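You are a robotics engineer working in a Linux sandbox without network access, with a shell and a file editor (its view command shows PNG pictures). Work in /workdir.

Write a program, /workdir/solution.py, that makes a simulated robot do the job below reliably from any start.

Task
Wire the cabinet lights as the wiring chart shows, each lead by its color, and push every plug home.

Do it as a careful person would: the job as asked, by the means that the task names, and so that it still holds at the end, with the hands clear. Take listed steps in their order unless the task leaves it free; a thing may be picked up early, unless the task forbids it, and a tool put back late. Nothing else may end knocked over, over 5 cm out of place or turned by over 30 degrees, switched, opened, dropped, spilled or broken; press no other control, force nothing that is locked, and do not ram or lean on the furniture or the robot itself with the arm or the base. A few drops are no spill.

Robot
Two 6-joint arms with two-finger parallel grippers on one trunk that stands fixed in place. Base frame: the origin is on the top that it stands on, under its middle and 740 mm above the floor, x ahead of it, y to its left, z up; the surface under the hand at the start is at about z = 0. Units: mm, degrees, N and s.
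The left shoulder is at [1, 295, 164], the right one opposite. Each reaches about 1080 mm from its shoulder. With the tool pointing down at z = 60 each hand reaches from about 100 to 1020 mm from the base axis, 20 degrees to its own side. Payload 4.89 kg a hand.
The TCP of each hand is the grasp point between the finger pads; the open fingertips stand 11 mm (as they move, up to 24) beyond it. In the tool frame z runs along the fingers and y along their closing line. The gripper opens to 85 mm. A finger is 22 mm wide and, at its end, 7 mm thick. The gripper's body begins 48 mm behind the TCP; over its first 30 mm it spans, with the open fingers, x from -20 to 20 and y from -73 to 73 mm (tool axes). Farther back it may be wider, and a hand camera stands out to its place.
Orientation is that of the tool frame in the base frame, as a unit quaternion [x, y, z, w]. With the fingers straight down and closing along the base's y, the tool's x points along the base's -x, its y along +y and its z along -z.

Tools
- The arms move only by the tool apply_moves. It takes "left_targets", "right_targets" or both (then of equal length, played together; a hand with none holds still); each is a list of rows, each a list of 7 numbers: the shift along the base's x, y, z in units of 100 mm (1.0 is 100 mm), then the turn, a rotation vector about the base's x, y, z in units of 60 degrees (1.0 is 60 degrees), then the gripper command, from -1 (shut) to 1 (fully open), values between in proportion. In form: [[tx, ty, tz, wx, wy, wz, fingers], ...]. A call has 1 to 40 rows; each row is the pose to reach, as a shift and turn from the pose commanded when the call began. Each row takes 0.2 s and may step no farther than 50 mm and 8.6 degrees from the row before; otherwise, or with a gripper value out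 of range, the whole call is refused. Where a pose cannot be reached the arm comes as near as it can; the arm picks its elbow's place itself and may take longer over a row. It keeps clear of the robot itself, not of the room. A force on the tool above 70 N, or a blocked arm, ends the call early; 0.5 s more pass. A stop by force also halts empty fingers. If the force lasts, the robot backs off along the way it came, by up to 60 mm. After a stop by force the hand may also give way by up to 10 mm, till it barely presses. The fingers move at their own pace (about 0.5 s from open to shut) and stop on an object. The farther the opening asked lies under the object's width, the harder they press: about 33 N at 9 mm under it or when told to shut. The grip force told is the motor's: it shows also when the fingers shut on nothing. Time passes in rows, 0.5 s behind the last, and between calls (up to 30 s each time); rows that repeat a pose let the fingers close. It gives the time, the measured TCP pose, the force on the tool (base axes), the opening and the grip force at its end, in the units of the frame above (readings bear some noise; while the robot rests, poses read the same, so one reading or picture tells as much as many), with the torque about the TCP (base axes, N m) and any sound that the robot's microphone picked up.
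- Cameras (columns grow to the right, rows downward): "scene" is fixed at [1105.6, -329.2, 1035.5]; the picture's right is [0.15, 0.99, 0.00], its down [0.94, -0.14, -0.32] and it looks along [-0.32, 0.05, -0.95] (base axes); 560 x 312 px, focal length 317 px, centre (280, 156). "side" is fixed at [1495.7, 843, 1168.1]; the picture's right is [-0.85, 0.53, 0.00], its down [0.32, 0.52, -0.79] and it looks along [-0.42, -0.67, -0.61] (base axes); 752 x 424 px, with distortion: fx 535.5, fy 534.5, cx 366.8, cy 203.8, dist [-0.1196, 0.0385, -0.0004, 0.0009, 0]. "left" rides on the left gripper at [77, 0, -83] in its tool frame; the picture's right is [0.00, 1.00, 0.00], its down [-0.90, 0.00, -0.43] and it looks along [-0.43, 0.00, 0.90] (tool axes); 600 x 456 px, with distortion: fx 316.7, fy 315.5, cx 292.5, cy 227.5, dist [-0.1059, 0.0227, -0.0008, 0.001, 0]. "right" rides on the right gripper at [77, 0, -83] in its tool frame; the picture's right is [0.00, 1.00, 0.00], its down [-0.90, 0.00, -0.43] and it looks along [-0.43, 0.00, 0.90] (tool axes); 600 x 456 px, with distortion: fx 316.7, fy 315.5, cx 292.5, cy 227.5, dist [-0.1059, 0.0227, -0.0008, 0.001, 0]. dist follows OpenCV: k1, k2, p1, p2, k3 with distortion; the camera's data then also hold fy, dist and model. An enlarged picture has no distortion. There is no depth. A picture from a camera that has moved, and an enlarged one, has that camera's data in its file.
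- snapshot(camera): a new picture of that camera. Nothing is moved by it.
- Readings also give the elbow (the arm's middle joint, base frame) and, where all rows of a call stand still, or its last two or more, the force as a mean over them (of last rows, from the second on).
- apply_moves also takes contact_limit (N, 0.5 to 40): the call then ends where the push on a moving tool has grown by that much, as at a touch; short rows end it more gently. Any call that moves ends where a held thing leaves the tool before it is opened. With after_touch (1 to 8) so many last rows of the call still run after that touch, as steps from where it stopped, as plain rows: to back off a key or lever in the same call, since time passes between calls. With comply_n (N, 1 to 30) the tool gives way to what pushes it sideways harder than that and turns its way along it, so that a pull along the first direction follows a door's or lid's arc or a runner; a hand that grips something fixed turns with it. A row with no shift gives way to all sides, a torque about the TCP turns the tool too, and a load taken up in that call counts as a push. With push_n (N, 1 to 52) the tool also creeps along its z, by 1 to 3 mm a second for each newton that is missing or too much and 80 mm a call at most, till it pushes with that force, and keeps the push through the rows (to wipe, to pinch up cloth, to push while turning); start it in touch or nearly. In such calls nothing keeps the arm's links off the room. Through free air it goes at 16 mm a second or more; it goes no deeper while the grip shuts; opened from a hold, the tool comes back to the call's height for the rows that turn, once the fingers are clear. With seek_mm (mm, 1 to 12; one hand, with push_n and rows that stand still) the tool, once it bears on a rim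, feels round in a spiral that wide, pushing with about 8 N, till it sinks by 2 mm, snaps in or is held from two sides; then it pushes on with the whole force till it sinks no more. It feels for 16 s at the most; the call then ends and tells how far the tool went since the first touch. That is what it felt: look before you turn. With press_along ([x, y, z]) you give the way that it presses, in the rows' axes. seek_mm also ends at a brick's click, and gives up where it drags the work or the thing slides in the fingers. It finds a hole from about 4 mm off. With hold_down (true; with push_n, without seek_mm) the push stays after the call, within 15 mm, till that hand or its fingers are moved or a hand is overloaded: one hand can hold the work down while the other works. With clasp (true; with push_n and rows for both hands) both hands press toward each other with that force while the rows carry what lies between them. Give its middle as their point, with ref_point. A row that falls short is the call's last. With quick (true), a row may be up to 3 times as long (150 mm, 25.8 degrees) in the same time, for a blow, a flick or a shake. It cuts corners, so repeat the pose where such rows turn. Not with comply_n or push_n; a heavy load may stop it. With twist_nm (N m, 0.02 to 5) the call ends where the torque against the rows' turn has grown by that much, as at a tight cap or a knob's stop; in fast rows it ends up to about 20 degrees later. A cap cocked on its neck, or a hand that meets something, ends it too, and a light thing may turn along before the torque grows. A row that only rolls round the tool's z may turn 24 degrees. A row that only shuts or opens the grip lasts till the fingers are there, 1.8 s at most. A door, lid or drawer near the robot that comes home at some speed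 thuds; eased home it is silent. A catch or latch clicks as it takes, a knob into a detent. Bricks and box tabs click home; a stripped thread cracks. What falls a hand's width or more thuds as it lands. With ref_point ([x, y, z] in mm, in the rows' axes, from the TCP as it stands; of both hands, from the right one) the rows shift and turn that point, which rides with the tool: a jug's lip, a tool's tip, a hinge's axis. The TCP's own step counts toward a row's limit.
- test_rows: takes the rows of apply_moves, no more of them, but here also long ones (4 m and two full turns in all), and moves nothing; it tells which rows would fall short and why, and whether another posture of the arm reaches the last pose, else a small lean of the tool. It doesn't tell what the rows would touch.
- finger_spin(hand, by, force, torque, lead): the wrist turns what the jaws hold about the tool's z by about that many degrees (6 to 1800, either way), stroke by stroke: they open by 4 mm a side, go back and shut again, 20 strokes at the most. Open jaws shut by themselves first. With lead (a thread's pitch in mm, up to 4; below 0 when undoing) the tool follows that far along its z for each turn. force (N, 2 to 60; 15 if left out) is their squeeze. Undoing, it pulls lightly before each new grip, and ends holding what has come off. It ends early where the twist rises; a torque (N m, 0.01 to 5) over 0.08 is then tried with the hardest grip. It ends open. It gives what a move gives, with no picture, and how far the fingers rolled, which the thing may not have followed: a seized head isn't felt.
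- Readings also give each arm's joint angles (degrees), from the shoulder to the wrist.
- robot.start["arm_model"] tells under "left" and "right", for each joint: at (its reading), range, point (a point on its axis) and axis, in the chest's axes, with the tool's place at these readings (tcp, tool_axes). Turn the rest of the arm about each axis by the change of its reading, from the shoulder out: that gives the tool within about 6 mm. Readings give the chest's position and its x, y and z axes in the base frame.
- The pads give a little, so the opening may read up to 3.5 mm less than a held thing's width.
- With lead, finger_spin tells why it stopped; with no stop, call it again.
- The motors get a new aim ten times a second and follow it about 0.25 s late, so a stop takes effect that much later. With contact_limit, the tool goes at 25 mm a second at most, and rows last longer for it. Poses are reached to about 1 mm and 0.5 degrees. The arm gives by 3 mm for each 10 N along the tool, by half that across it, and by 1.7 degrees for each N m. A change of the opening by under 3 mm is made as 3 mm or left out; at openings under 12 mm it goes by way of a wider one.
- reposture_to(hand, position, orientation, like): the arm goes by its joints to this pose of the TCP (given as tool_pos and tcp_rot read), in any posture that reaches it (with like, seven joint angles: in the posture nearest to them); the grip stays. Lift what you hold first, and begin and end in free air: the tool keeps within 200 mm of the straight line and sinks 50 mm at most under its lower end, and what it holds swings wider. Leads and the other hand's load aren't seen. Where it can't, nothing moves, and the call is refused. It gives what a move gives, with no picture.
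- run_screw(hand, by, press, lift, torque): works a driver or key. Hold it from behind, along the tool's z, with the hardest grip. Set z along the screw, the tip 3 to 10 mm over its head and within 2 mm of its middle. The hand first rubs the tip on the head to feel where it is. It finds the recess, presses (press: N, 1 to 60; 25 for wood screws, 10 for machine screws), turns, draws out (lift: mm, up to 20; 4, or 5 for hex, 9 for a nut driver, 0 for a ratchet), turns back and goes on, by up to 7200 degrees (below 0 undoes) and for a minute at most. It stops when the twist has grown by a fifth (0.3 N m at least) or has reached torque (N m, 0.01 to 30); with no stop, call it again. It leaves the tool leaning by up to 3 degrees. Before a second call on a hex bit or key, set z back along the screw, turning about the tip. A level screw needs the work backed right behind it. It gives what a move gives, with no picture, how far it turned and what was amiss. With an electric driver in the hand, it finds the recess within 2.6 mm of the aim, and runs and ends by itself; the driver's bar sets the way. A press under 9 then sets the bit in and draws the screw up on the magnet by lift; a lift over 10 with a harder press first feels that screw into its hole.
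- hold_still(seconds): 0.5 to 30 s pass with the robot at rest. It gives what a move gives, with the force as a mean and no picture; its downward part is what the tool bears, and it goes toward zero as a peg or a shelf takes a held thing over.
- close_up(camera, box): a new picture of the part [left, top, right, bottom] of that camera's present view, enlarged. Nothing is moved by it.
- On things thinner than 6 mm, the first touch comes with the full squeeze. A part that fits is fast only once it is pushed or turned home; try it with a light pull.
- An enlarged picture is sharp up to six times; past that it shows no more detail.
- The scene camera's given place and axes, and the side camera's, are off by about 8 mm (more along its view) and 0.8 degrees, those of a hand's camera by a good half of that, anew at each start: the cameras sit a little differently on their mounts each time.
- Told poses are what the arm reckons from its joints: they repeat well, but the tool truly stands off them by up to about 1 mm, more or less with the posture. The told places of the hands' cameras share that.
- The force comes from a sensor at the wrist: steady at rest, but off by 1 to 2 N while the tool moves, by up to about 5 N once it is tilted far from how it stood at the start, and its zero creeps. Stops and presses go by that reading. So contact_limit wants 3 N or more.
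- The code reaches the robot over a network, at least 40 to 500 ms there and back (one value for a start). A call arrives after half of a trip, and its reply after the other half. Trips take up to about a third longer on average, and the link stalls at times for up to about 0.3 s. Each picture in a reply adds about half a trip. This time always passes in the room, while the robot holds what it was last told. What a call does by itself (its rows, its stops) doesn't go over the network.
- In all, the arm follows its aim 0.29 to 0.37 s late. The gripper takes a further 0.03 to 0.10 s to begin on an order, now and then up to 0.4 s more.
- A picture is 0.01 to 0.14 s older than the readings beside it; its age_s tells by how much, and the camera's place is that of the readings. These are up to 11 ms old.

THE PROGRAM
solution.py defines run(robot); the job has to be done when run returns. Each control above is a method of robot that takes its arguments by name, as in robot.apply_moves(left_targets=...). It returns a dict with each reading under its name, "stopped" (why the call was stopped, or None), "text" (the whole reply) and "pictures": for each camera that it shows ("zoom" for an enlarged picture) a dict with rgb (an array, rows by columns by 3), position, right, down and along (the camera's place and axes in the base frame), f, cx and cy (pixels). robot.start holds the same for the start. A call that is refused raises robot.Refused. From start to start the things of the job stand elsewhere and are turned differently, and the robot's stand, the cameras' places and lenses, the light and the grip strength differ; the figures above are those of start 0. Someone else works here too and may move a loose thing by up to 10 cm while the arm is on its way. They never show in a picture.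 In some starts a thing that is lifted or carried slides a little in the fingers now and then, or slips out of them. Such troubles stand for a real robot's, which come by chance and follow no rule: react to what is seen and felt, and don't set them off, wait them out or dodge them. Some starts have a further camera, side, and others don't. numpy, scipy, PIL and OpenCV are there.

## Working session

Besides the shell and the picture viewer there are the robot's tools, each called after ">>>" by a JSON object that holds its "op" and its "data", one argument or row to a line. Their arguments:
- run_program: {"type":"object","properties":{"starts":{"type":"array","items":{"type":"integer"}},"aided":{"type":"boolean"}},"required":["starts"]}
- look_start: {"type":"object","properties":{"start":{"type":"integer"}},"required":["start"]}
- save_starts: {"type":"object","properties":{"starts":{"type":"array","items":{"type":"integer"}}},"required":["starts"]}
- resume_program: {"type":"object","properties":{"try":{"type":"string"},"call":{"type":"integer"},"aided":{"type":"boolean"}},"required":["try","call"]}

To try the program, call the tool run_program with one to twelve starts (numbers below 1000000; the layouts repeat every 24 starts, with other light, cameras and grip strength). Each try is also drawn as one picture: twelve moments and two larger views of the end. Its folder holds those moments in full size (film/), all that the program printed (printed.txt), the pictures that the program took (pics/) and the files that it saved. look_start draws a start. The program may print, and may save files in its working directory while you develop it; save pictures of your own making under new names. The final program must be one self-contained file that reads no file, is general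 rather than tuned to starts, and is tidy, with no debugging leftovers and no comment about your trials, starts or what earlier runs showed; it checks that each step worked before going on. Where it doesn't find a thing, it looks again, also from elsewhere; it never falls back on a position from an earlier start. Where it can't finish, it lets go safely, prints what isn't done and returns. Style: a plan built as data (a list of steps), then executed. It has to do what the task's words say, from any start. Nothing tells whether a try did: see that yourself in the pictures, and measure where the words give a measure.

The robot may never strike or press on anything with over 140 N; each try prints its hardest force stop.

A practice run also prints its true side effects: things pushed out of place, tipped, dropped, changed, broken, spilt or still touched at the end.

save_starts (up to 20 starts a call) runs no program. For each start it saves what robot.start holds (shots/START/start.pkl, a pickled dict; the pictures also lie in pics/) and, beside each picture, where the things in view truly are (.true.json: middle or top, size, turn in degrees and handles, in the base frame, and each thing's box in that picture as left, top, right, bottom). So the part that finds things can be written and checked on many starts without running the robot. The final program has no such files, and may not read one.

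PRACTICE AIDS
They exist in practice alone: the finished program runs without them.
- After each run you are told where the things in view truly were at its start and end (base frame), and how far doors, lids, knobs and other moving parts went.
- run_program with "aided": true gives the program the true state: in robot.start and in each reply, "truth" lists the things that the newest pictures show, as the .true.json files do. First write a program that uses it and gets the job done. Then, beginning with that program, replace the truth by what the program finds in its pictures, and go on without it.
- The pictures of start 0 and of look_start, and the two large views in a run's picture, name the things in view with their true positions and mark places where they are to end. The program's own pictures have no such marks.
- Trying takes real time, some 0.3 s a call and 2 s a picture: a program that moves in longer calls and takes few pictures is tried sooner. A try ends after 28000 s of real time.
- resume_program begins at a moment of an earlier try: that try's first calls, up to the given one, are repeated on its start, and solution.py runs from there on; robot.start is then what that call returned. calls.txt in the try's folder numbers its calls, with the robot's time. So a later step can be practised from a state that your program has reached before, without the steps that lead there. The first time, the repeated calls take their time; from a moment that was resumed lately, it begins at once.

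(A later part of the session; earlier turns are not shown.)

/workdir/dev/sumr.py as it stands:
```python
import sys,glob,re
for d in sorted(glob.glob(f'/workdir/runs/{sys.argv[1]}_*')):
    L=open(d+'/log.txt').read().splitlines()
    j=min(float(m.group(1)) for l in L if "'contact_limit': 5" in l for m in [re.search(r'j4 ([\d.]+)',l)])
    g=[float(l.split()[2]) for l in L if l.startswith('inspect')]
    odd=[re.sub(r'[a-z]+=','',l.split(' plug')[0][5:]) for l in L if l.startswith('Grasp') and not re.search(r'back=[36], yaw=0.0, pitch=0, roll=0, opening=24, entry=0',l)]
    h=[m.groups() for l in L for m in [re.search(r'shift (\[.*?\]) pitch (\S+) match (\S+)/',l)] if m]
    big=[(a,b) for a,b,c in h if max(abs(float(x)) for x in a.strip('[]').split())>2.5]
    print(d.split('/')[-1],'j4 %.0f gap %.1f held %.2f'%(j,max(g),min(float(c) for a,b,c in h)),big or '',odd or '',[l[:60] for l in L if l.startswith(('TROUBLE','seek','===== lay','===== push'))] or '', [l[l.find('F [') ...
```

>>> {"op": "run_program", "data": {
  "starts": [216,217,218,219,220,221,222,223,224,225,226,227]
}}

```text
start 216: the program ran to its end; ended at 339 s after 126 calls; force stops 0; side effects: none; picture: runs/021_start216/film.png
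truly, at the start (base frame, mm): red light lead middle [834.0, -633.0, 3.0]; red plug middle [714.0, -628.0, 7.0], turned 64.0 degrees; red plug middle [756.0, -542.0, 7.0], turned 64.0 degrees; yellow light lead middle [873.0, -419.0, 3.0]; yellow plug middle [754.0, -435.0, 7.0], turned 74.0 degrees; yellow plug middle [781.0, -342.0, 7.0], turned 74.0 degrees; blue light lead middle [916.0, -250.0, 3.0]; blue plug middle [798.0, -267.0, 7.0], turned 74.0 degrees; blue plug middle [824.0, -174.0, 7.0], turned 74.0 degrees; green light lead middle [844.0, 41.0, 3.0]; green plug middle [756.0, -38.0, 7.0], turned 109.0 degrees; green plug middle [723.0, 52.0, 7.0], turned 109.0 degrees; wiring chart middle [459.0, -456.0, 133.0], turned 86.0 degrees; contents label middle [660.0, 195.0, 75.0], turned 90.0 degrees; label feeder middle [634.0, 195.0, 38.0], turned 90.0 degrees
truly, at the end (base frame, mm): red light lead middle [813.0, -579.0, 18.0]; red plug middle [705.0, -630.0, 36.0], turned 90.0 degrees; red plug middle [704.0, -532.0, 36.0], turned 90.0 degrees; yellow light lead middle [792.0, -365.0, 17.0]; yellow plug middle [704.0, -494.0, 36.0], turned 90.0 degrees; yellow plug middle [704.0, -235.0, 36.0], turned 90.0 degrees; blue light lead middle [811.0, -394.0, 17.0]; blue plug middle [704.0, -456.0, 36.0], turned 90.0 degrees; blue plug middle [704.0, -330.0, 36.0], turned 90.0 degrees; green light lead middle [788.0, -280.0, 23.0]; green plug middle [704.0, -418.0, 36.0], turned 90.0 degrees; green plug middle [704.0, -140.0, 36.0], turned 90.0 degrees; shelf pin tub middle [755.0, 135.0, 17.0], turned 90.0 degrees; bumper box middle [830.0, 135.0, 10.0], turned 88.0 degrees; hinge box middle [905.0, 135.0, 20.0], turned 88.0 degrees; wiring chart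 middle [459.0, -456.0, 133.0], turned 86.0 degrees
Plan: red lead into IN; red lead into SUPPLY; yellow lead into RANGE; yellow lead into 1; blue lead into 2; blue lead into SINK; green lead into 3; green lead into PANTRY
All plugs are home.
time 337.7 calls 126

start 217: the program ran to its end; ended at 249 s after 122 calls; force stops 0; side effects: none; picture: runs/021_start217/film.png
truly, at the start (base frame, mm): red light lead middle [943.0, -618.0, 3.0]; red plug middle [825.0, -639.0, 7.0], turned 76.0 degrees; red plug middle [848.0, -546.0, 7.0], turned 76.0 degrees; yellow light lead middle [937.0, -473.0, 3.0]; yellow plug middle [818.0, -490.0, 7.0], turned 75.0 degrees; yellow plug middle [843.0, -397.0, 7.0], turned 75.0 degrees; blue light lead middle [996.0, -179.0, 3.0]; blue plug middle [896.0, -245.0, 7.0], turned 100.0 degrees; blue plug middle [880.0, -148.0, 8.0], turned 99.0 degrees; green light lead middle [896.0, -105.0, 3.0]; green plug middle [812.0, -191.0, 7.0], turned 111.0 degrees; green plug middle [777.0, -101.0, 7.0], turned 111.0 degrees; wiring chart middle [482.0, -428.0, 133.0], turned 92.0 degrees; contents label middle [710.0, 195.0, 75.0], turned 90.0 degrees; label feeder middle [684.0, 195.0, 38.0], turned 90.0 degrees; shelf pin tub middle [805.0, 135.0, 17.0], turned 90.0 degrees
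truly, at the end (base frame, mm): red light lead middle [863.0, -579.0, 18.0]; red plug middle [755.0, -630.0, 36.0], turned 90.0 degrees; red plug middle [754.0, -532.0, 36.0], turned 90.0 degrees; yellow light lead middle [843.0, -365.0, 21.0]; yellow plug middle [754.0, -494.0, 36.0], turned 90.0 degrees; yellow plug middle [754.0, -235.0, 36.0], turned 90.0 degrees; blue light lead middle [861.0, -390.0, 17.0]; blue plug middle [754.0, -456.0, 36.0], turned 90.0 degrees; blue plug middle [754.0, -330.0, 36.0], turned 90.0 degrees; green light lead middle [839.0, -280.0, 25.0]; green plug middle [754.0, -418.0, 36.0], turned 90.0 degrees; green plug middle [754.0, -140.0, 36.0], turned 90.0 degrees; shelf pin tub middle [805.0, 135.0, 17.0], turned 90.0 degrees; bumper box middle [880.0, 135.0, 10.0], turned 88.0 degrees; hinge box middle [955.0, 135.0, 20.0], turned 88.0 degrees; wiring chart middle [482.0, -428.0, 133.0], turned 92.0 degrees
Plan: yellow lead into 1; red lead into IN; red lead into SUPPLY; blue lead into 2; blue lead into SINK; yellow lead into RANGE; green lead into 3; green lead into PANTRY
All plugs are home.
time 248.8 calls 122

start 218: the program ran to its end; ended at 286 s after 122 calls; force stops 0; side effects: none; picture: runs/021_start218/film.png
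truly, at the start (base frame, mm): red light lead middle [914.0, -603.0, 3.0]; red plug middle [818.0, -674.0, 7.0], turned 103.0 degrees; red plug middle [796.0, -581.0, 7.0], turned 103.0 degrees; yellow light lead middle [867.0, -364.0, 3.0]; yellow plug middle [803.0, -465.0, 7.0], turned 124.0 degrees; yellow plug middle [749.0, -386.0, 7.0], turned 124.0 degrees; blue light lead middle [935.0, -311.0, 4.0]; blue plug middle [815.0, -309.0, 7.0], turned 66.0 degrees; blue plug middle [855.0, -222.0, 7.0], turned 66.0 degrees; green light lead middle [897.0, -77.0, 3.0]; green plug middle [809.0, -157.0, 7.0], turned 108.0 degrees; green plug middle [778.0, -66.0, 7.0], turned 108.0 degrees; wiring chart middle [450.0, -528.0, 133.0], turned 83.0 degrees; contents label middle [660.0, 145.0, 75.0], turned 90.0 degrees; label feeder middle [634.0, 145.0, 38.0], turned 90.0 degrees
truly, at the end (base frame, mm): red light lead middle [813.0, -629.0, 18.0]; red plug middle [705.0, -680.0, 36.0], turned 90.0 degrees; red plug middle [705.0, -582.0, 36.0], turned 90.0 degrees; yellow light lead middle [792.0, -414.0, 17.0]; yellow plug middle [705.0, -544.0, 36.0], turned 90.0 degrees; yellow plug middle [704.0, -285.0, 36.0], turned 90.0 degrees; blue light lead middle [811.0, -444.0, 18.0]; blue plug middle [705.0, -506.0, 36.0], turned 90.0 degrees; blue plug middle [704.0, -380.0, 36.0], turned 90.0 degrees; green light lead middle [788.0, -330.0, 23.0]; green plug middle [704.0, -468.0, 36.0], turned 90.0 degrees; green plug middle [704.0, -190.0, 36.0], turned 90.0 degrees; shelf pin tub middle [755.0, 85.0, 17.0], turned 90.0 degrees; bumper box middle [830.0, 85.0, 10.0], turned 88.0 degrees; hinge box middle [905.0, 85.0, 20.0], turned 88.0 degrees; wiring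 chart middle [450.0, -528.0, 133.0], turned 83.0 degrees
Plan: red lead into IN; red lead into SUPPLY; yellow lead into RANGE; yellow lead into 1; blue lead into 2; blue lead into SINK; green lead into 3; green lead into PANTRY
All plugs are home.
time 286.0 calls 122

start 219: the program ran to its end; ended at 276 s after 120 calls; force stops 0; side effects: none; picture: runs/021_start219/film.png
truly, at the start (base frame, mm): red light lead middle [810.0, -732.0, 3.0]; red plug middle [691.0, -717.0, 7.0], turned 59.0 degrees; red plug middle [740.0, -635.0, 7.0], turned 59.0 degrees; yellow light lead middle [825.0, -463.0, 3.0]; yellow plug middle [712.0, -503.0, 7.0], turned 86.0 degrees; yellow plug middle [719.0, -407.0, 7.0], turned 86.0 degrees; blue light lead middle [890.0, -224.0, 3.0]; blue plug middle [809.0, -312.0, 7.0], turned 114.0 degrees; blue plug middle [770.0, -225.0, 7.0], turned 114.0 degrees; green light lead middle [857.0, -83.0, 3.0]; green plug middle [740.0, -110.0, 7.0], turned 79.0 degrees; green plug middle [758.0, -15.0, 7.0], turned 79.0 degrees; contents label middle [610.0, 145.0, 75.0], turned 90.0 degrees; label feeder middle [584.0, 145.0, 38.0], turned 90.0 degrees; shelf pin tub middle [705.0, 85.0, 17.0], turned 90.0 degrees; wiring chart middle [403.0, -491.0, 133.0], turned 89.0 degrees
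truly, at the end (base frame, mm): red light lead middle [762.0, -629.0, 18.0]; red plug middle [654.0, -680.0, 36.0], turned 90.0 degrees; red plug middle [654.0, -582.0, 36.0], turned 90.0 degrees; yellow light lead middle [742.0, -414.0, 18.0]; yellow plug middle [654.0, -544.0, 36.0], turned 90.0 degrees; yellow plug middle [654.0, -285.0, 36.0], turned 90.0 degrees; blue light lead middle [761.0, -444.0, 17.0]; blue plug middle [654.0, -506.0, 36.0], turned 90.0 degrees; blue plug middle [654.0, -380.0, 36.0], turned 90.0 degrees; green light lead middle [738.0, -330.0, 23.0]; green plug middle [654.0, -468.0, 36.0], turned 90.0 degrees; green plug middle [654.0, -190.0, 36.0], turned 90.0 degrees; shelf pin tub middle [705.0, 85.0, 17.0], turned 90.0 degrees; bumper box middle [780.0, 85.0, 10.0], turned 88.0 degrees; wiring chart middle [403.0, -491.0, 133.0], turned 89.0 degrees; hinge box middle [855.0, 85.0, 20.0], turned 88.0 degrees
Plan: yellow lead into RANGE; yellow lead into 1; red lead into IN; red lead into SUPPLY; blue lead into 2; blue lead into SINK; green lead into 3; green lead into PANTRY
All plugs are home.
time 275.9 calls 120

start 220: the program ran to its end; ended at 295 s after 132 calls; force stops 0; side effects: none; picture: runs/021_start220/film.png
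truly, at the start (base frame, mm): red light lead middle [925.0, -532.0, 3.0]; red plug middle [819.0, -589.0, 7.0], turned 95.0 degrees; red plug middle [812.0, -493.0, 7.0], turned 95.0 degrees; yellow light lead middle [930.0, -348.0, 4.0]; yellow plug middle [830.0, -414.0, 7.0], turned 97.0 degrees; yellow plug middle [814.0, -318.0, 7.0], turned 101.0 degrees; blue light lead middle [1039.0, -299.0, -2.0]; blue plug middle [919.0, -322.0, 7.0], turned 79.0 degrees; blue plug middle [945.0, -226.0, 7.0], turned 74.0 degrees; green light lead middle [885.0, -22.0, 3.0]; green plug middle [802.0, -109.0, 7.0], turned 112.0 degrees; green plug middle [765.0, -20.0, 7.0], turned 113.0 degrees; wiring chart middle [515.0, -407.0, 133.0], turned 89.0 degrees; contents label middle [710.0, 195.0, 75.0], turned 90.0 degrees; label feeder middle [684.0, 195.0, 38.0], turned 90.0 degrees; shelf pin tub middle [805.0, 135.0, 17.0], turned 90.0 degrees
truly, at the end (base frame, mm): red light lead middle [863.0, -582.0, 18.0]; red plug middle [755.0, -630.0, 36.0], turned 90.0 degrees; red plug middle [754.0, -532.0, 36.0], turned 90.0 degrees; yellow light lead middle [843.0, -365.0, 18.0]; yellow plug middle [755.0, -493.0, 36.0], turned 91.0 degrees; yellow plug middle [754.0, -235.0, 36.0], turned 89.0 degrees; blue light lead middle [861.0, -395.0, 16.0]; blue plug middle [755.0, -456.0, 35.0], turned 90.0 degrees; blue plug middle [754.0, -330.0, 36.0], turned 90.0 degrees; green light lead middle [838.0, -280.0, 23.0]; green plug middle [754.0, -418.0, 36.0], turned 90.0 degrees; green plug middle [754.0, -140.0, 36.0], turned 90.0 degrees; wiring chart middle [515.0, -407.0, 133.0], turned 89.0 degrees; shelf pin tub middle [805.0, 135.0, 17.0], turned 90.0 degrees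; bumper box middle [880.0, 135.0, 10.0], turned 88.0 degrees; hinge box middle [955.0, 135.0, 20.0], turned 88.0 degrees
Plan: red lead into SUPPLY; red lead into IN; yellow lead into RANGE; yellow lead into 1; blue lead into 2; blue lead into SINK; green lead into 3; green lead into PANTRY
blue lead into SINK: the plug has to be gripped anew, in a better place
All plugs are home.
time 294.7 calls 132

start 221: the program ran to its end; ended at 261 s after 122 calls; force stops 0; side effects: none; picture: runs/021_start221/film.png
truly, at the start (base frame, mm): red light lead middle [885.0, -694.0, 3.0]; red plug middle [765.0, -695.0, 7.0], turned 67.0 degrees; red plug middle [803.0, -607.0, 7.0], turned 67.0 degrees; yellow light lead middle [915.0, -411.0, 3.0]; yellow plug middle [838.0, -478.0, 7.0], turned 122.0 degrees; yellow plug middle [786.0, -396.0, 7.0], turned 122.0 degrees; blue light lead middle [968.0, -323.0, 3.0]; blue plug middle [856.0, -366.0, 7.0], turned 88.0 degrees; blue plug middle [860.0, -270.0, 7.0], turned 88.0 degrees; green light lead middle [919.0, -67.0, 3.0]; green plug middle [837.0, -154.0, 7.0], turned 113.0 degrees; green plug middle [799.0, -66.0, 7.0], turned 113.0 degrees; wiring chart middle [508.0, -496.0, 133.0], turned 90.0 degrees
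truly, at the end (base frame, mm): red light lead middle [863.0, -629.0, 18.0]; red plug middle [755.0, -680.0, 36.0], turned 90.0 degrees; red plug middle [755.0, -582.0, 36.0], turned 90.0 degrees; yellow light lead middle [840.0, -423.0, 18.0]; yellow plug middle [754.0, -544.0, 36.0], turned 90.0 degrees; yellow plug middle [754.0, -285.0, 36.0], turned 90.0 degrees; blue light lead middle [861.0, -443.0, 18.0]; blue plug middle [754.0, -506.0, 36.0], turned 90.0 degrees; blue plug middle [754.0, -380.0, 36.0], turned 90.0 degrees; green light lead middle [838.0, -330.0, 23.0]; green plug middle [755.0, -468.0, 36.0], turned 90.0 degrees; green plug middle [754.0, -190.0, 36.0], turned 90.0 degrees; shelf pin tub middle [805.0, 85.0, 17.0], turned 90.0 degrees; bumper box middle [880.0, 85.0, 10.0], turned 88.0 degrees; wiring chart middle [508.0, -496.0, 133.0], turned 90.0 degrees; hinge box middle [955.0, 85.0, 20.0], turned 88.0 degrees
Plan: red lead into IN; red lead into SUPPLY; yellow lead into RANGE; yellow lead into 1; blue lead into 2; blue lead into SINK; green lead into 3; green lead into PANTRY
All plugs are home.
time 260.7 calls 122

start 222: the program ran to its end; ended at 310 s after 122 calls; force stops 0; side effects: none; picture: runs/021_start222/film.png
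truly, at the start (base frame, mm): red light lead middle [883.0, -581.0, 3.0]; red plug middle [788.0, -656.0, 7.0], turned 105.0 degrees; red plug middle [764.0, -563.0, 7.0], turned 105.0 degrees; yellow light lead middle [906.0, -381.0, 3.0]; yellow plug middle [824.0, -468.0, 7.0], turned 113.0 degrees; yellow plug middle [786.0, -380.0, 7.0], turned 113.0 degrees; blue light lead middle [1013.0, -205.0, 1.0]; blue plug middle [911.0, -269.0, 7.0], turned 99.0 degrees; blue plug middle [897.0, -174.0, 7.0], turned 99.0 degrees; green light lead middle [870.0, 54.0, 3.0]; green plug middle [789.0, -25.0, 7.0], turned 117.0 degrees; green plug middle [745.0, 61.0, 7.0], turned 117.0 degrees; wiring chart middle [480.0, -440.0, 133.0], turned 82.0 degrees; contents label middle [710.0, 195.0, 75.0], turned 90.0 degrees; label feeder middle [684.0, 195.0, 38.0], turned 90.0 degrees; shelf pin tub middle [805.0, 135.0, 17.0], turned 90.0 degrees
truly, at the end (base frame, mm): red light lead middle [862.0, -579.0, 18.0]; red plug middle [754.0, -630.0, 36.0], turned 90.0 degrees; red plug middle [754.0, -532.0, 36.0], turned 90.0 degrees; yellow light lead middle [843.0, -365.0, 21.0]; yellow plug middle [754.0, -494.0, 36.0], turned 90.0 degrees; yellow plug middle [754.0, -235.0, 36.0], turned 90.0 degrees; blue light lead middle [861.0, -391.0, 18.0]; blue plug middle [754.0, -456.0, 36.0], turned 90.0 degrees; blue plug middle [754.0, -330.0, 36.0], turned 90.0 degrees; green light lead middle [838.0, -282.0, 25.0]; green plug middle [754.0, -418.0, 36.0], turned 90.0 degrees; green plug middle [754.0, -140.0, 36.0], turned 90.0 degrees; shelf pin tub middle [805.0, 135.0, 17.0], turned 90.0 degrees; bumper box middle [880.0, 135.0, 10.0], turned 88.0 degrees;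 hinge box middle [955.0, 135.0, 20.0], turned 88.0 degrees; wiring chart middle [480.0, -440.0, 133.0], turned 82.0 degrees
Plan: yellow lead into 1; red lead into IN; red lead into SUPPLY; blue lead into 2; blue lead into SINK; yellow lead into RANGE; green lead into 3; green lead into PANTRY
All plugs are home.
time 309.7 calls 122

start 223: the program ran to its end; ended at 289 s after 130 calls; force stops 0; side effects: none; picture: runs/021_start223/film.png
truly, at the start (base frame, mm): red light lead middle [832.0, -705.0, 3.0]; red plug middle [712.0, -700.0, 7.0], turned 64.0 degrees; red plug middle [754.0, -614.0, 7.0], turned 64.0 degrees; yellow light lead middle [829.0, -507.0, 3.0]; yellow plug middle [711.0, -489.0, 7.0], turned 58.0 degrees; yellow plug middle [761.0, -408.0, 7.0], turned 58.0 degrees; blue light lead middle [852.0, -299.0, 3.0]; blue plug middle [741.0, -345.0, 7.0], turned 89.0 degrees; blue plug middle [743.0, -249.0, 7.0], turned 89.0 degrees; green light lead middle [886.0, -145.0, 3.0]; green plug middle [768.0, -126.0, 7.0], turned 57.0 degrees; green plug middle [820.0, -45.0, 7.0], turned 57.0 degrees; wiring chart middle [458.0, -435.0, 133.0], turned 84.0 degrees; contents label middle [660.0, 145.0, 75.0], turned 90.0 degrees; label feeder middle [634.0, 145.0, 38.0], turned 90.0 degrees; shelf pin tub middle [755.0, 85.0, 17.0], turned 90.0 degrees
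truly, at the end (base frame, mm): red light lead middle [813.0, -629.0, 18.0]; red plug middle [705.0, -680.0, 36.0], turned 90.0 degrees; red plug middle [705.0, -582.0, 36.0], turned 90.0 degrees; yellow light lead middle [793.0, -415.0, 19.0]; yellow plug middle [705.0, -544.0, 36.0], turned 91.0 degrees; yellow plug middle [704.0, -285.0, 36.0], turned 90.0 degrees; blue light lead middle [811.0, -443.0, 17.0]; blue plug middle [704.0, -506.0, 36.0], turned 90.0 degrees; blue plug middle [705.0, -380.0, 36.0], turned 90.0 degrees; green light lead middle [788.0, -330.0, 23.0]; green plug middle [704.0, -468.0, 36.0], turned 90.0 degrees; green plug middle [704.0, -190.0, 36.0], turned 90.0 degrees; wiring chart middle [458.0, -435.0, 133.0], turned 84.0 degrees; shelf pin tub middle [755.0, 85.0, 17.0], turned 90.0 degrees; bumper box middle [830.0, 85.0, 10.0], turned 88.0 degrees; hinge box middle [905.0, 85.0, 20.0], turned 88.0 degrees
Plan: red lead into IN; red lead into SUPPLY; yellow lead into RANGE; yellow lead into 1; blue lead into 2; blue lead into SINK; green lead into 3; green lead into PANTRY
blue lead into SINK: the plug has to be gripped anew, in a better place
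All plugs are home.
time 289.0 calls 130

start 224: the program ran to its end; ended at 313 s after 133 calls; force stops 0; side effects: none; picture: runs/021_start224/film.png
truly, at the start (base frame, mm): red light lead middle [930.0, -584.0, 3.0]; red plug middle [810.0, -583.0, 7.0], turned 66.0 degrees; red plug middle [848.0, -495.0, 7.0], turned 66.0 degrees; yellow light lead middle [892.0, -391.0, 3.0]; yellow plug middle [782.0, -437.0, 7.0], turned 89.0 degrees; yellow plug middle [783.0, -341.0, 7.0], turned 89.0 degrees; blue light lead middle [933.0, -203.0, 3.0]; blue plug middle [865.0, -301.0, 7.0], turned 121.0 degrees; blue plug middle [815.0, -219.0, 7.0], turned 121.0 degrees; green light lead middle [884.0, -46.0, 3.0]; green plug middle [765.0, -34.0, 7.0], turned 60.0 degrees; green plug middle [812.0, 50.0, 7.0], turned 60.0 degrees; wiring chart middle [531.0, -419.0, 133.0], turned 93.0 degrees; contents label middle [710.0, 195.0, 75.0], turned 90.0 degrees; label feeder middle [684.0, 195.0, 38.0], turned 90.0 degrees; shelf pin tub middle [805.0, 135.0, 17.0], turned 90.0 degrees
truly, at the end (base frame, mm): red light lead middle [863.0, -582.0, 18.0]; red plug middle [755.0, -630.0, 36.0], turned 90.0 degrees; red plug middle [754.0, -532.0, 36.0], turned 90.0 degrees; yellow light lead middle [842.0, -364.0, 17.0]; yellow plug middle [754.0, -494.0, 36.0], turned 90.0 degrees; yellow plug middle [754.0, -235.0, 36.0], turned 90.0 degrees; blue light lead middle [861.0, -394.0, 18.0]; blue plug middle [754.0, -456.0, 36.0], turned 90.0 degrees; blue plug middle [754.0, -330.0, 36.0], turned 90.0 degrees; green light lead middle [838.0, -280.0, 23.0]; green plug middle [754.0, -418.0, 36.0], turned 90.0 degrees; green plug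 middle [754.0, -140.0, 36.0], turned 90.0 degrees; wiring chart middle [531.0, -419.0, 133.0], turned 93.0 degrees; shelf pin tub middle [805.0, 135.0, 17.0], turned 90.0 degrees; bumper box middle [880.0, 135.0, 10.0], turned 88.0 degrees; hinge box middle [955.0, 135.0, 20.0], turned 88.0 degrees
Plan: red lead into SUPPLY; red lead into IN; yellow lead into RANGE; yellow lead into 1; blue lead into 2; blue lead into SINK; green lead into 3; green lead into PANTRY
All plugs are home.
time 312.6 calls 133

start 225: the program ran to its end; ended at 286 s after 121 calls; force stops 0; side effects: none; picture: runs/021_start225/film.png
truly, at the start (base frame, mm): red light lead middle [1017.0, -550.0, 3.0]; red plug middle [909.0, -605.0, 7.0], turned 93.0 degrees; red plug middle [904.0, -509.0, 7.0], turned 93.0 degrees; yellow light lead middle [932.0, -440.0, 3.0]; yellow plug middle [816.0, -467.0, 7.0], turned 80.0 degrees; yellow plug middle [833.0, -373.0, 7.0], turned 80.0 degrees; blue light lead middle [1019.0, -221.0, 3.0]; blue plug middle [915.0, -280.0, 7.0], turned 96.0 degrees; blue plug middle [904.0, -185.0, 7.0], turned 96.0 degrees; green light lead middle [851.0, 11.0, 3.0]; green plug middle [734.0, -16.0, 7.0], turned 79.0 degrees; green plug middle [751.0, 78.0, 7.0], turned 79.0 degrees; wiring chart middle [576.0, -384.0, 133.0], turned 89.0 degrees; contents label middle [760.0, 195.0, 75.0], turned 90.0 degrees; label feeder middle [734.0, 195.0, 38.0], turned 90.0 degrees; shelf pin tub middle [855.0, 135.0, 17.0], turned 90.0 degrees
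truly, at the end (base frame, mm): red light lead middle [913.0, -582.0, 18.0]; red plug middle [805.0, -630.0, 36.0], turned 90.0 degrees; red plug middle [804.0, -532.0, 36.0], turned 90.0 degrees; yellow light lead middle [892.0, -364.0, 17.0]; yellow plug middle [804.0, -494.0, 36.0], turned 90.0 degrees; yellow plug middle [804.0, -235.0, 36.0], turned 90.0 degrees; blue light lead middle [911.0, -394.0, 17.0]; blue plug middle [804.0, -456.0, 36.0], turned 90.0 degrees; blue plug middle [804.0, -330.0, 36.0], turned 90.0 degrees; green light lead middle [888.0, -280.0, 23.0]; green plug middle [804.0, -418.0, 36.0], turned 90.0 degrees; green plug middle [804.0, -140.0, 36.0], turned 90.0 degrees; wiring chart middle [576.0, -384.0, 133.0], turned 89.0 degrees; shelf pin tub middle [855.0, 135.0, 17.0], turned 90.0 degrees; bumper box middle [930.0, 135.0, 10.0], turned 88.0 degrees; hinge box middle [1005.0, 135.0, 20.0], turned 88.0 degrees
Plan: red lead into SUPPLY; red lead into IN; yellow lead into RANGE; yellow lead into 1; blue lead into 2; blue lead into SINK; green lead into 3; green lead into PANTRY
All plugs are home.
time 285.7 calls 121

start 226: the program ran to its end; ended at 255 s after 120 calls; force stops 0; side effects: none; picture: runs/021_start226/film.png
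truly, at the start (base frame, mm): red light lead middle [877.0, -510.0, 3.0]; red plug middle [780.0, -581.0, 7.0], turned 103.0 degrees; red plug middle [759.0, -488.0, 7.0], turned 102.0 degrees; yellow light lead middle [839.0, -411.0, 3.0]; yellow plug middle [722.0, -440.0, 7.0], turned 81.0 degrees; yellow plug middle [739.0, -346.0, 7.0], turned 80.0 degrees; blue light lead middle [904.0, -253.0, 3.0]; blue plug middle [785.0, -238.0, 7.0], turned 59.0 degrees; blue plug middle [834.0, -155.0, 7.0], turned 59.0 degrees; green light lead middle [832.0, -1.0, 3.0]; green plug middle [729.0, -63.0, 7.0], turned 97.0 degrees; green plug middle [717.0, 33.0, 7.0], turned 97.0 degrees; wiring chart middle [465.0, -355.0, 133.0], turned 92.0 degrees; contents label middle [660.0, 245.0, 75.0], turned 90.0 degrees; label feeder middle [634.0, 245.0, 38.0], turned 90.0 degrees; shelf pin tub middle [755.0, 185.0, 17.0], turned 90.0 degrees
truly, at the end (base frame, mm): red light lead middle [813.0, -529.0, 18.0]; red plug middle [704.0, -580.0, 36.0], turned 90.0 degrees; red plug middle [705.0, -482.0, 36.0], turned 90.0 degrees; yellow light lead middle [793.0, -315.0, 21.0]; yellow plug middle [704.0, -444.0, 36.0], turned 90.0 degrees; yellow plug middle [704.0, -185.0, 36.0], turned 90.0 degrees; blue light lead middle [811.0, -340.0, 18.0]; blue plug middle [704.0, -406.0, 36.0], turned 90.0 degrees; blue plug middle [704.0, -280.0, 36.0], turned 90.0 degrees; green light lead middle [789.0, -230.0, 25.0]; green plug middle [704.0, -368.0, 36.0], turned 90.0 degrees; green plug middle [704.0, -90.0, 36.0], turned 90.0 degrees; wiring chart middle [465.0, -355.0, 133.0], turned 92.0 degrees; shelf pin tub middle [755.0, 185.0, 17.0], turned 90.0 degrees; bumper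 box middle [830.0, 185.0, 10.0], turned 88.0 degrees; hinge box middle [905.0, 185.0, 20.0], turned 88.0 degrees
Plan: yellow lead into 1; red lead into IN; red lead into SUPPLY; blue lead into 2; blue lead into SINK; yellow lead into RANGE; green lead into 3; green lead into PANTRY
All plugs are home.
time 254.7 calls 120

start 227: the program ran to its end; ended at 283 s after 123 calls; force stops 0; side effects: none; picture: runs/021_start227/film.png
truly, at the start (base frame, mm): red light lead middle [777.0, -581.0, 3.0]; red plug middle [668.0, -633.0, 7.0], turned 92.0 degrees; red plug middle [665.0, -537.0, 7.0], turned 92.0 degrees; yellow light lead middle [838.0, -413.0, 3.0]; yellow plug middle [751.0, -495.0, 7.0], turned 110.0 degrees; yellow plug middle [718.0, -405.0, 7.0], turned 110.0 degrees; blue light lead middle [820.0, -206.0, 3.0]; blue plug middle [733.0, -288.0, 7.0], turned 109.0 degrees; blue plug middle [701.0, -198.0, 7.0], turned 109.0 degrees; green light lead middle [878.0, -129.0, 4.0]; green plug middle [773.0, -186.0, 7.0], turned 94.0 degrees; green plug middle [765.0, -90.0, 7.0], turned 95.0 degrees; wiring chart middle [431.0, -460.0, 133.0], turned 87.0 degrees; contents label middle [610.0, 145.0, 75.0], turned 90.0 degrees; label feeder middle [584.0, 145.0, 38.0], turned 90.0 degrees; shelf pin tub middle [705.0, 85.0, 17.0], turned 90.0 degrees
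truly, at the end (base frame, mm): red light lead middle [762.0, -632.0, 18.0]; red plug middle [654.0, -680.0, 36.0], turned 90.0 degrees; red plug middle [654.0, -582.0, 36.0], turned 90.0 degrees; yellow light lead middle [742.0, -416.0, 17.0]; yellow plug middle [654.0, -544.0, 36.0], turned 90.0 degrees; yellow plug middle [654.0, -285.0, 36.0], turned 90.0 degrees; blue light lead middle [760.0, -434.0, 17.0]; blue plug middle [654.0, -506.0, 36.0], turned 90.0 degrees; blue plug middle [654.0, -380.0, 36.0], turned 90.0 degrees; green light lead middle [738.0, -330.0, 21.0]; green plug middle [654.0, -468.0, 36.0], turned 90.0 degrees; green plug middle [655.0, -190.0, 35.0], turned 90.0 degrees; wiring chart middle [431.0, -460.0, 133.0], turned 87.0 degrees; shelf pin tub middle [705.0, 85.0, 17.0], turned 90.0 degrees; bumper box middle [780.0, 85.0, 10.0], turned 88.0 degrees; hinge box middle [855.0, 85.0, 20.0], turned 88.0 degrees
Plan: red lead into SUPPLY; red lead into IN; yellow lead into 1; blue lead into 2; yellow lead into RANGE; blue lead into SINK; green lead into 3; green lead into PANTRY
All plugs are home.
time 282.7 calls 123
```

```bash
cd /workdir; python dev/sumr.py 021; cat dev/moved.py | head -30; grep -v 'picture call' runs/021_start224/log.txt | grep -B3 -A22 'wire green lead into PANTRY' | cut -c1-250 | head -60
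```

```text
021_start216 j4 64 gap 0.4 held 0.92  ['(3, 0.0, 0, 0, 24, 20, 4.5)']  
021_start217 j4 39 gap -0.2 held 0.95    
021_start218 j4 60 gap -0.0 held 0.97    
021_start219 j4 73 gap -0.2 held 0.85    
021_start220 j4 48 gap 0.2 held 0.93  ['(3, 0.0, 0, 0, 24, -20, 4.5)', '(3, 0.0, 0, 10, 24, 0, 4.5)'] ['TROUBLE the plug has to be gripped anew, in a better place'] 
021_start221 j4 56 gap -0.1 held 0.90  ['(3, 0.0, 0, 0, 24, 20, 4.5)']  
021_start222 j4 41 gap 0.2 held 0.97    
021_start223 j4 62 gap -0.3 held 0.97  ['(3, 0.0, 8, 0, 24, 0, 2.0)', '(-5, 0.0, -8, 0, 24, 0, 2.0)', '(3, 0.0, 0, 0, 24, 20, 2.0)'] ['TROUBLE the plug has to be gripped anew, in a better place'] ['F [-0.1  0.5  1.2] ope']
021_start224 j4 50 gap -0.0 held 0.85  ['(3, 0.0, 0, 0, 24, 20, 4.5)'] ['===== lay_aside blue lead into SINK'] 
021_start225 j4 39 gap -0.1 held 0.94 [('[-2.78  1.3   0.  ]', '0.0')] ['(6, 0.0, 8, 0, 24, 0, 2.0)']  
021_start226 j4 60 gap 0.1 held 0.86  ['(3, 0.0, -8, 0, 24, 0, 2.0)']  
021_start227 j4 74 gap -0.2 held 0.93    
import re,glob,sys,numpy as np
for d in sorted(sum((glob.glob(p) for p in sys.argv[1:]),[])):
    first={}; seen=set(); out=[]; color=None; looks=0; extra=[]
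    for line in open(d+'/log.txt'):
        if line.startswith('====='):
            color=line.split()[2][0]; looks=0
        if 'plugs:' in line:
            looks+=1
            if color is None:
                for c,u,v,m in re.findall(r'([rygb])\[\s*(-?\d+)\.\s+(-?\d+)\.\]/-?\d+ m([\d.]+)',line):
                    if float(m)>0.72: first.setdefault(c,[]).append((int(u),int(v)))
        if line.startswith('Grasp'):
            u,v=map(float,re.search(r'plug \[\s*(-?[\d.]+)\s+(-?[\d.]+)',line).groups())
            if color not in seen:
                seen.add(color)
                out.append('%s %.0f (%d)'%(color,min([np.hypot(u-a,v-b) for a,b in first.get(color,[(999,999)])]),looks))
            else: extra.append(looks)
    print(d,out,extra)
  #111 t 268.6 r pos [ 757.2 -418.3   54.7] [-0.1 -0.1  0. ] err [ 0.5 -0.2 -0.3] F [ 1.3 -0.4 -1.3] open 14.0 j4 85.8   
  #112 t 269.8 r pos [ 757.  -418.3   55.3] [-0.1  0.   0. ] err [ 0.3 -0.2  0.3] F [-0.2 -0.3 -1. ] open 22.8 j4 85.8   
  #113 t 271.2 r pos [ 756.7 -418.4  115.7] [-0.1 -0.1  0. ] err [-0.3 -0.1  0.7] F [-0.1 -0.1 -0.7] open 22.8 j4 82.4   
===== wire green lead into PANTRY
  #114 t 274.3 r pos [823.2  13.9 133.1] [-30.    0.2  -0.3] err [ 0.5 -0.  -0.9] F [-0.1 -0.5 -0.1] open 85.1 j4 25.0   
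  plugs: y[126. 594.]/93 m0.67 | y[127. 629.]/-92 m0.69
  #116 t 278.6 r pos [ 767.1 -100.4  297.2] [ 0.1 -0.1  0.2] err [-0.4  0.1  0.2] F [-0.1 -0.1 -0.2] open 85.1 j4 42.4   
  plugs: y[127. 628.]/-90 m0.65 | g[120. 326.]/-68 m0.92
  #118 t 283.4 r pos [ 876.7 -188.5  113.6] [-68.5   0.3  -0.1] err [ 0.8  0.1 -0.4] F [-0.4 -0.3 -0.2] open 85.1 j4 41.8   
  plugs: g[120. 327.]/-67 m0.93
Grasp(back=3, yaw=0.0, pitch=0, roll=0, opening=24, entry=0, tips=2.0) plug [119.68 326.54   7.  ] -66.8896911942786
  #120 t 287.7 r pos [ 861.  -151.9   84.9] [-67.   -0.3  -0.1] err [-0.4 -0.1  0.9] F [-0.1  0.  -0.5] open 23.9 j4 46.2   
  #121 t 290.9 r pos [ 861.  -151.8   26.2] [-67.    0.2   0.3] err [-0.4 -0.   0.2] F [-0.3  0.  -0.4] open 23.9 j4 50.1 {'contact_limit': 5}  
  #122 t 292.2 r pos [ 861.  -151.8   26.1] [-67.    0.2   0.3] err [-0.4 -0.   0.1] F [-0.5  0.1 -0.1] open 14.0 j4 50.1   
  #123 t 298.6 r pos [ 787.7 -140.    55. ] [ 0.  -0.   0.5] err [0.2 0.5 0. ] F [-0.5 -0.5 -0.4] open 14.0 j4 67.2 {'contact_limit': 7}  
  held: nominal [ -3.   0. -19.] shift [-0.24 -0.64  0.  ] pitch 0.0 match 0.948/0.954 true 
  #125 t 301.2 r pos [ 763.  -140.5   54.8] [-0.1 -0.3  0. ] err [ 1.7 -0.6 -0.2] F [ 7.5  2.  -1.1] open 14.0 j4 73.0 {'contact_limit': 28}  
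  #126 t 302.4 r pos [ 757.  -140.5   54.9] [-0.1 -1.   0.1] err [ 5.2 -0.6 -0.1] F [20.9  4.7 -5.5] open 14.0 j4 75.0 {'contact_limit': 35} heard: snap 
pressed 6 -0.45 {'snap'}
  #127 t 303.5 r pos [ 757.2 -140.3   54.7] [ 0.  -0.2 -0.1] err [ 0.4 -0.4 -0.3] F [ 4.   0.2 -1.9] open 14.0 j4 74.1   
  #128 t 305.1 r pos [ 757.2 -140.4   54.6] [ 0.  -0.2 -0.1] err [ 0.4 -0.5 -0.4] F [ 0.1 -0.6 -0.4] open 22.8 j4 74.1   
  #129 t 306.6 r pos [ 757.2 -141.   115. ] [ 0.  -0.  -0.5] err [ 0.  -0.6  0. ] F [-0.4  0.1 -0.6] open 22.8 j4 70.4   
  #130 t 309.4 r pos [ 842.1 -524.7  116.8] [ 0.   0.  -0.1] err [-0.5 -0.2 -0.2] F [-0.5  0.2 -0.8] open 85.1 j4 60.8   
inspect 0 -0.71 -0.43 0.93
inspect 1 -0.25 0.08 0.89
inspect 2 -0.2 0.37 0.91
```

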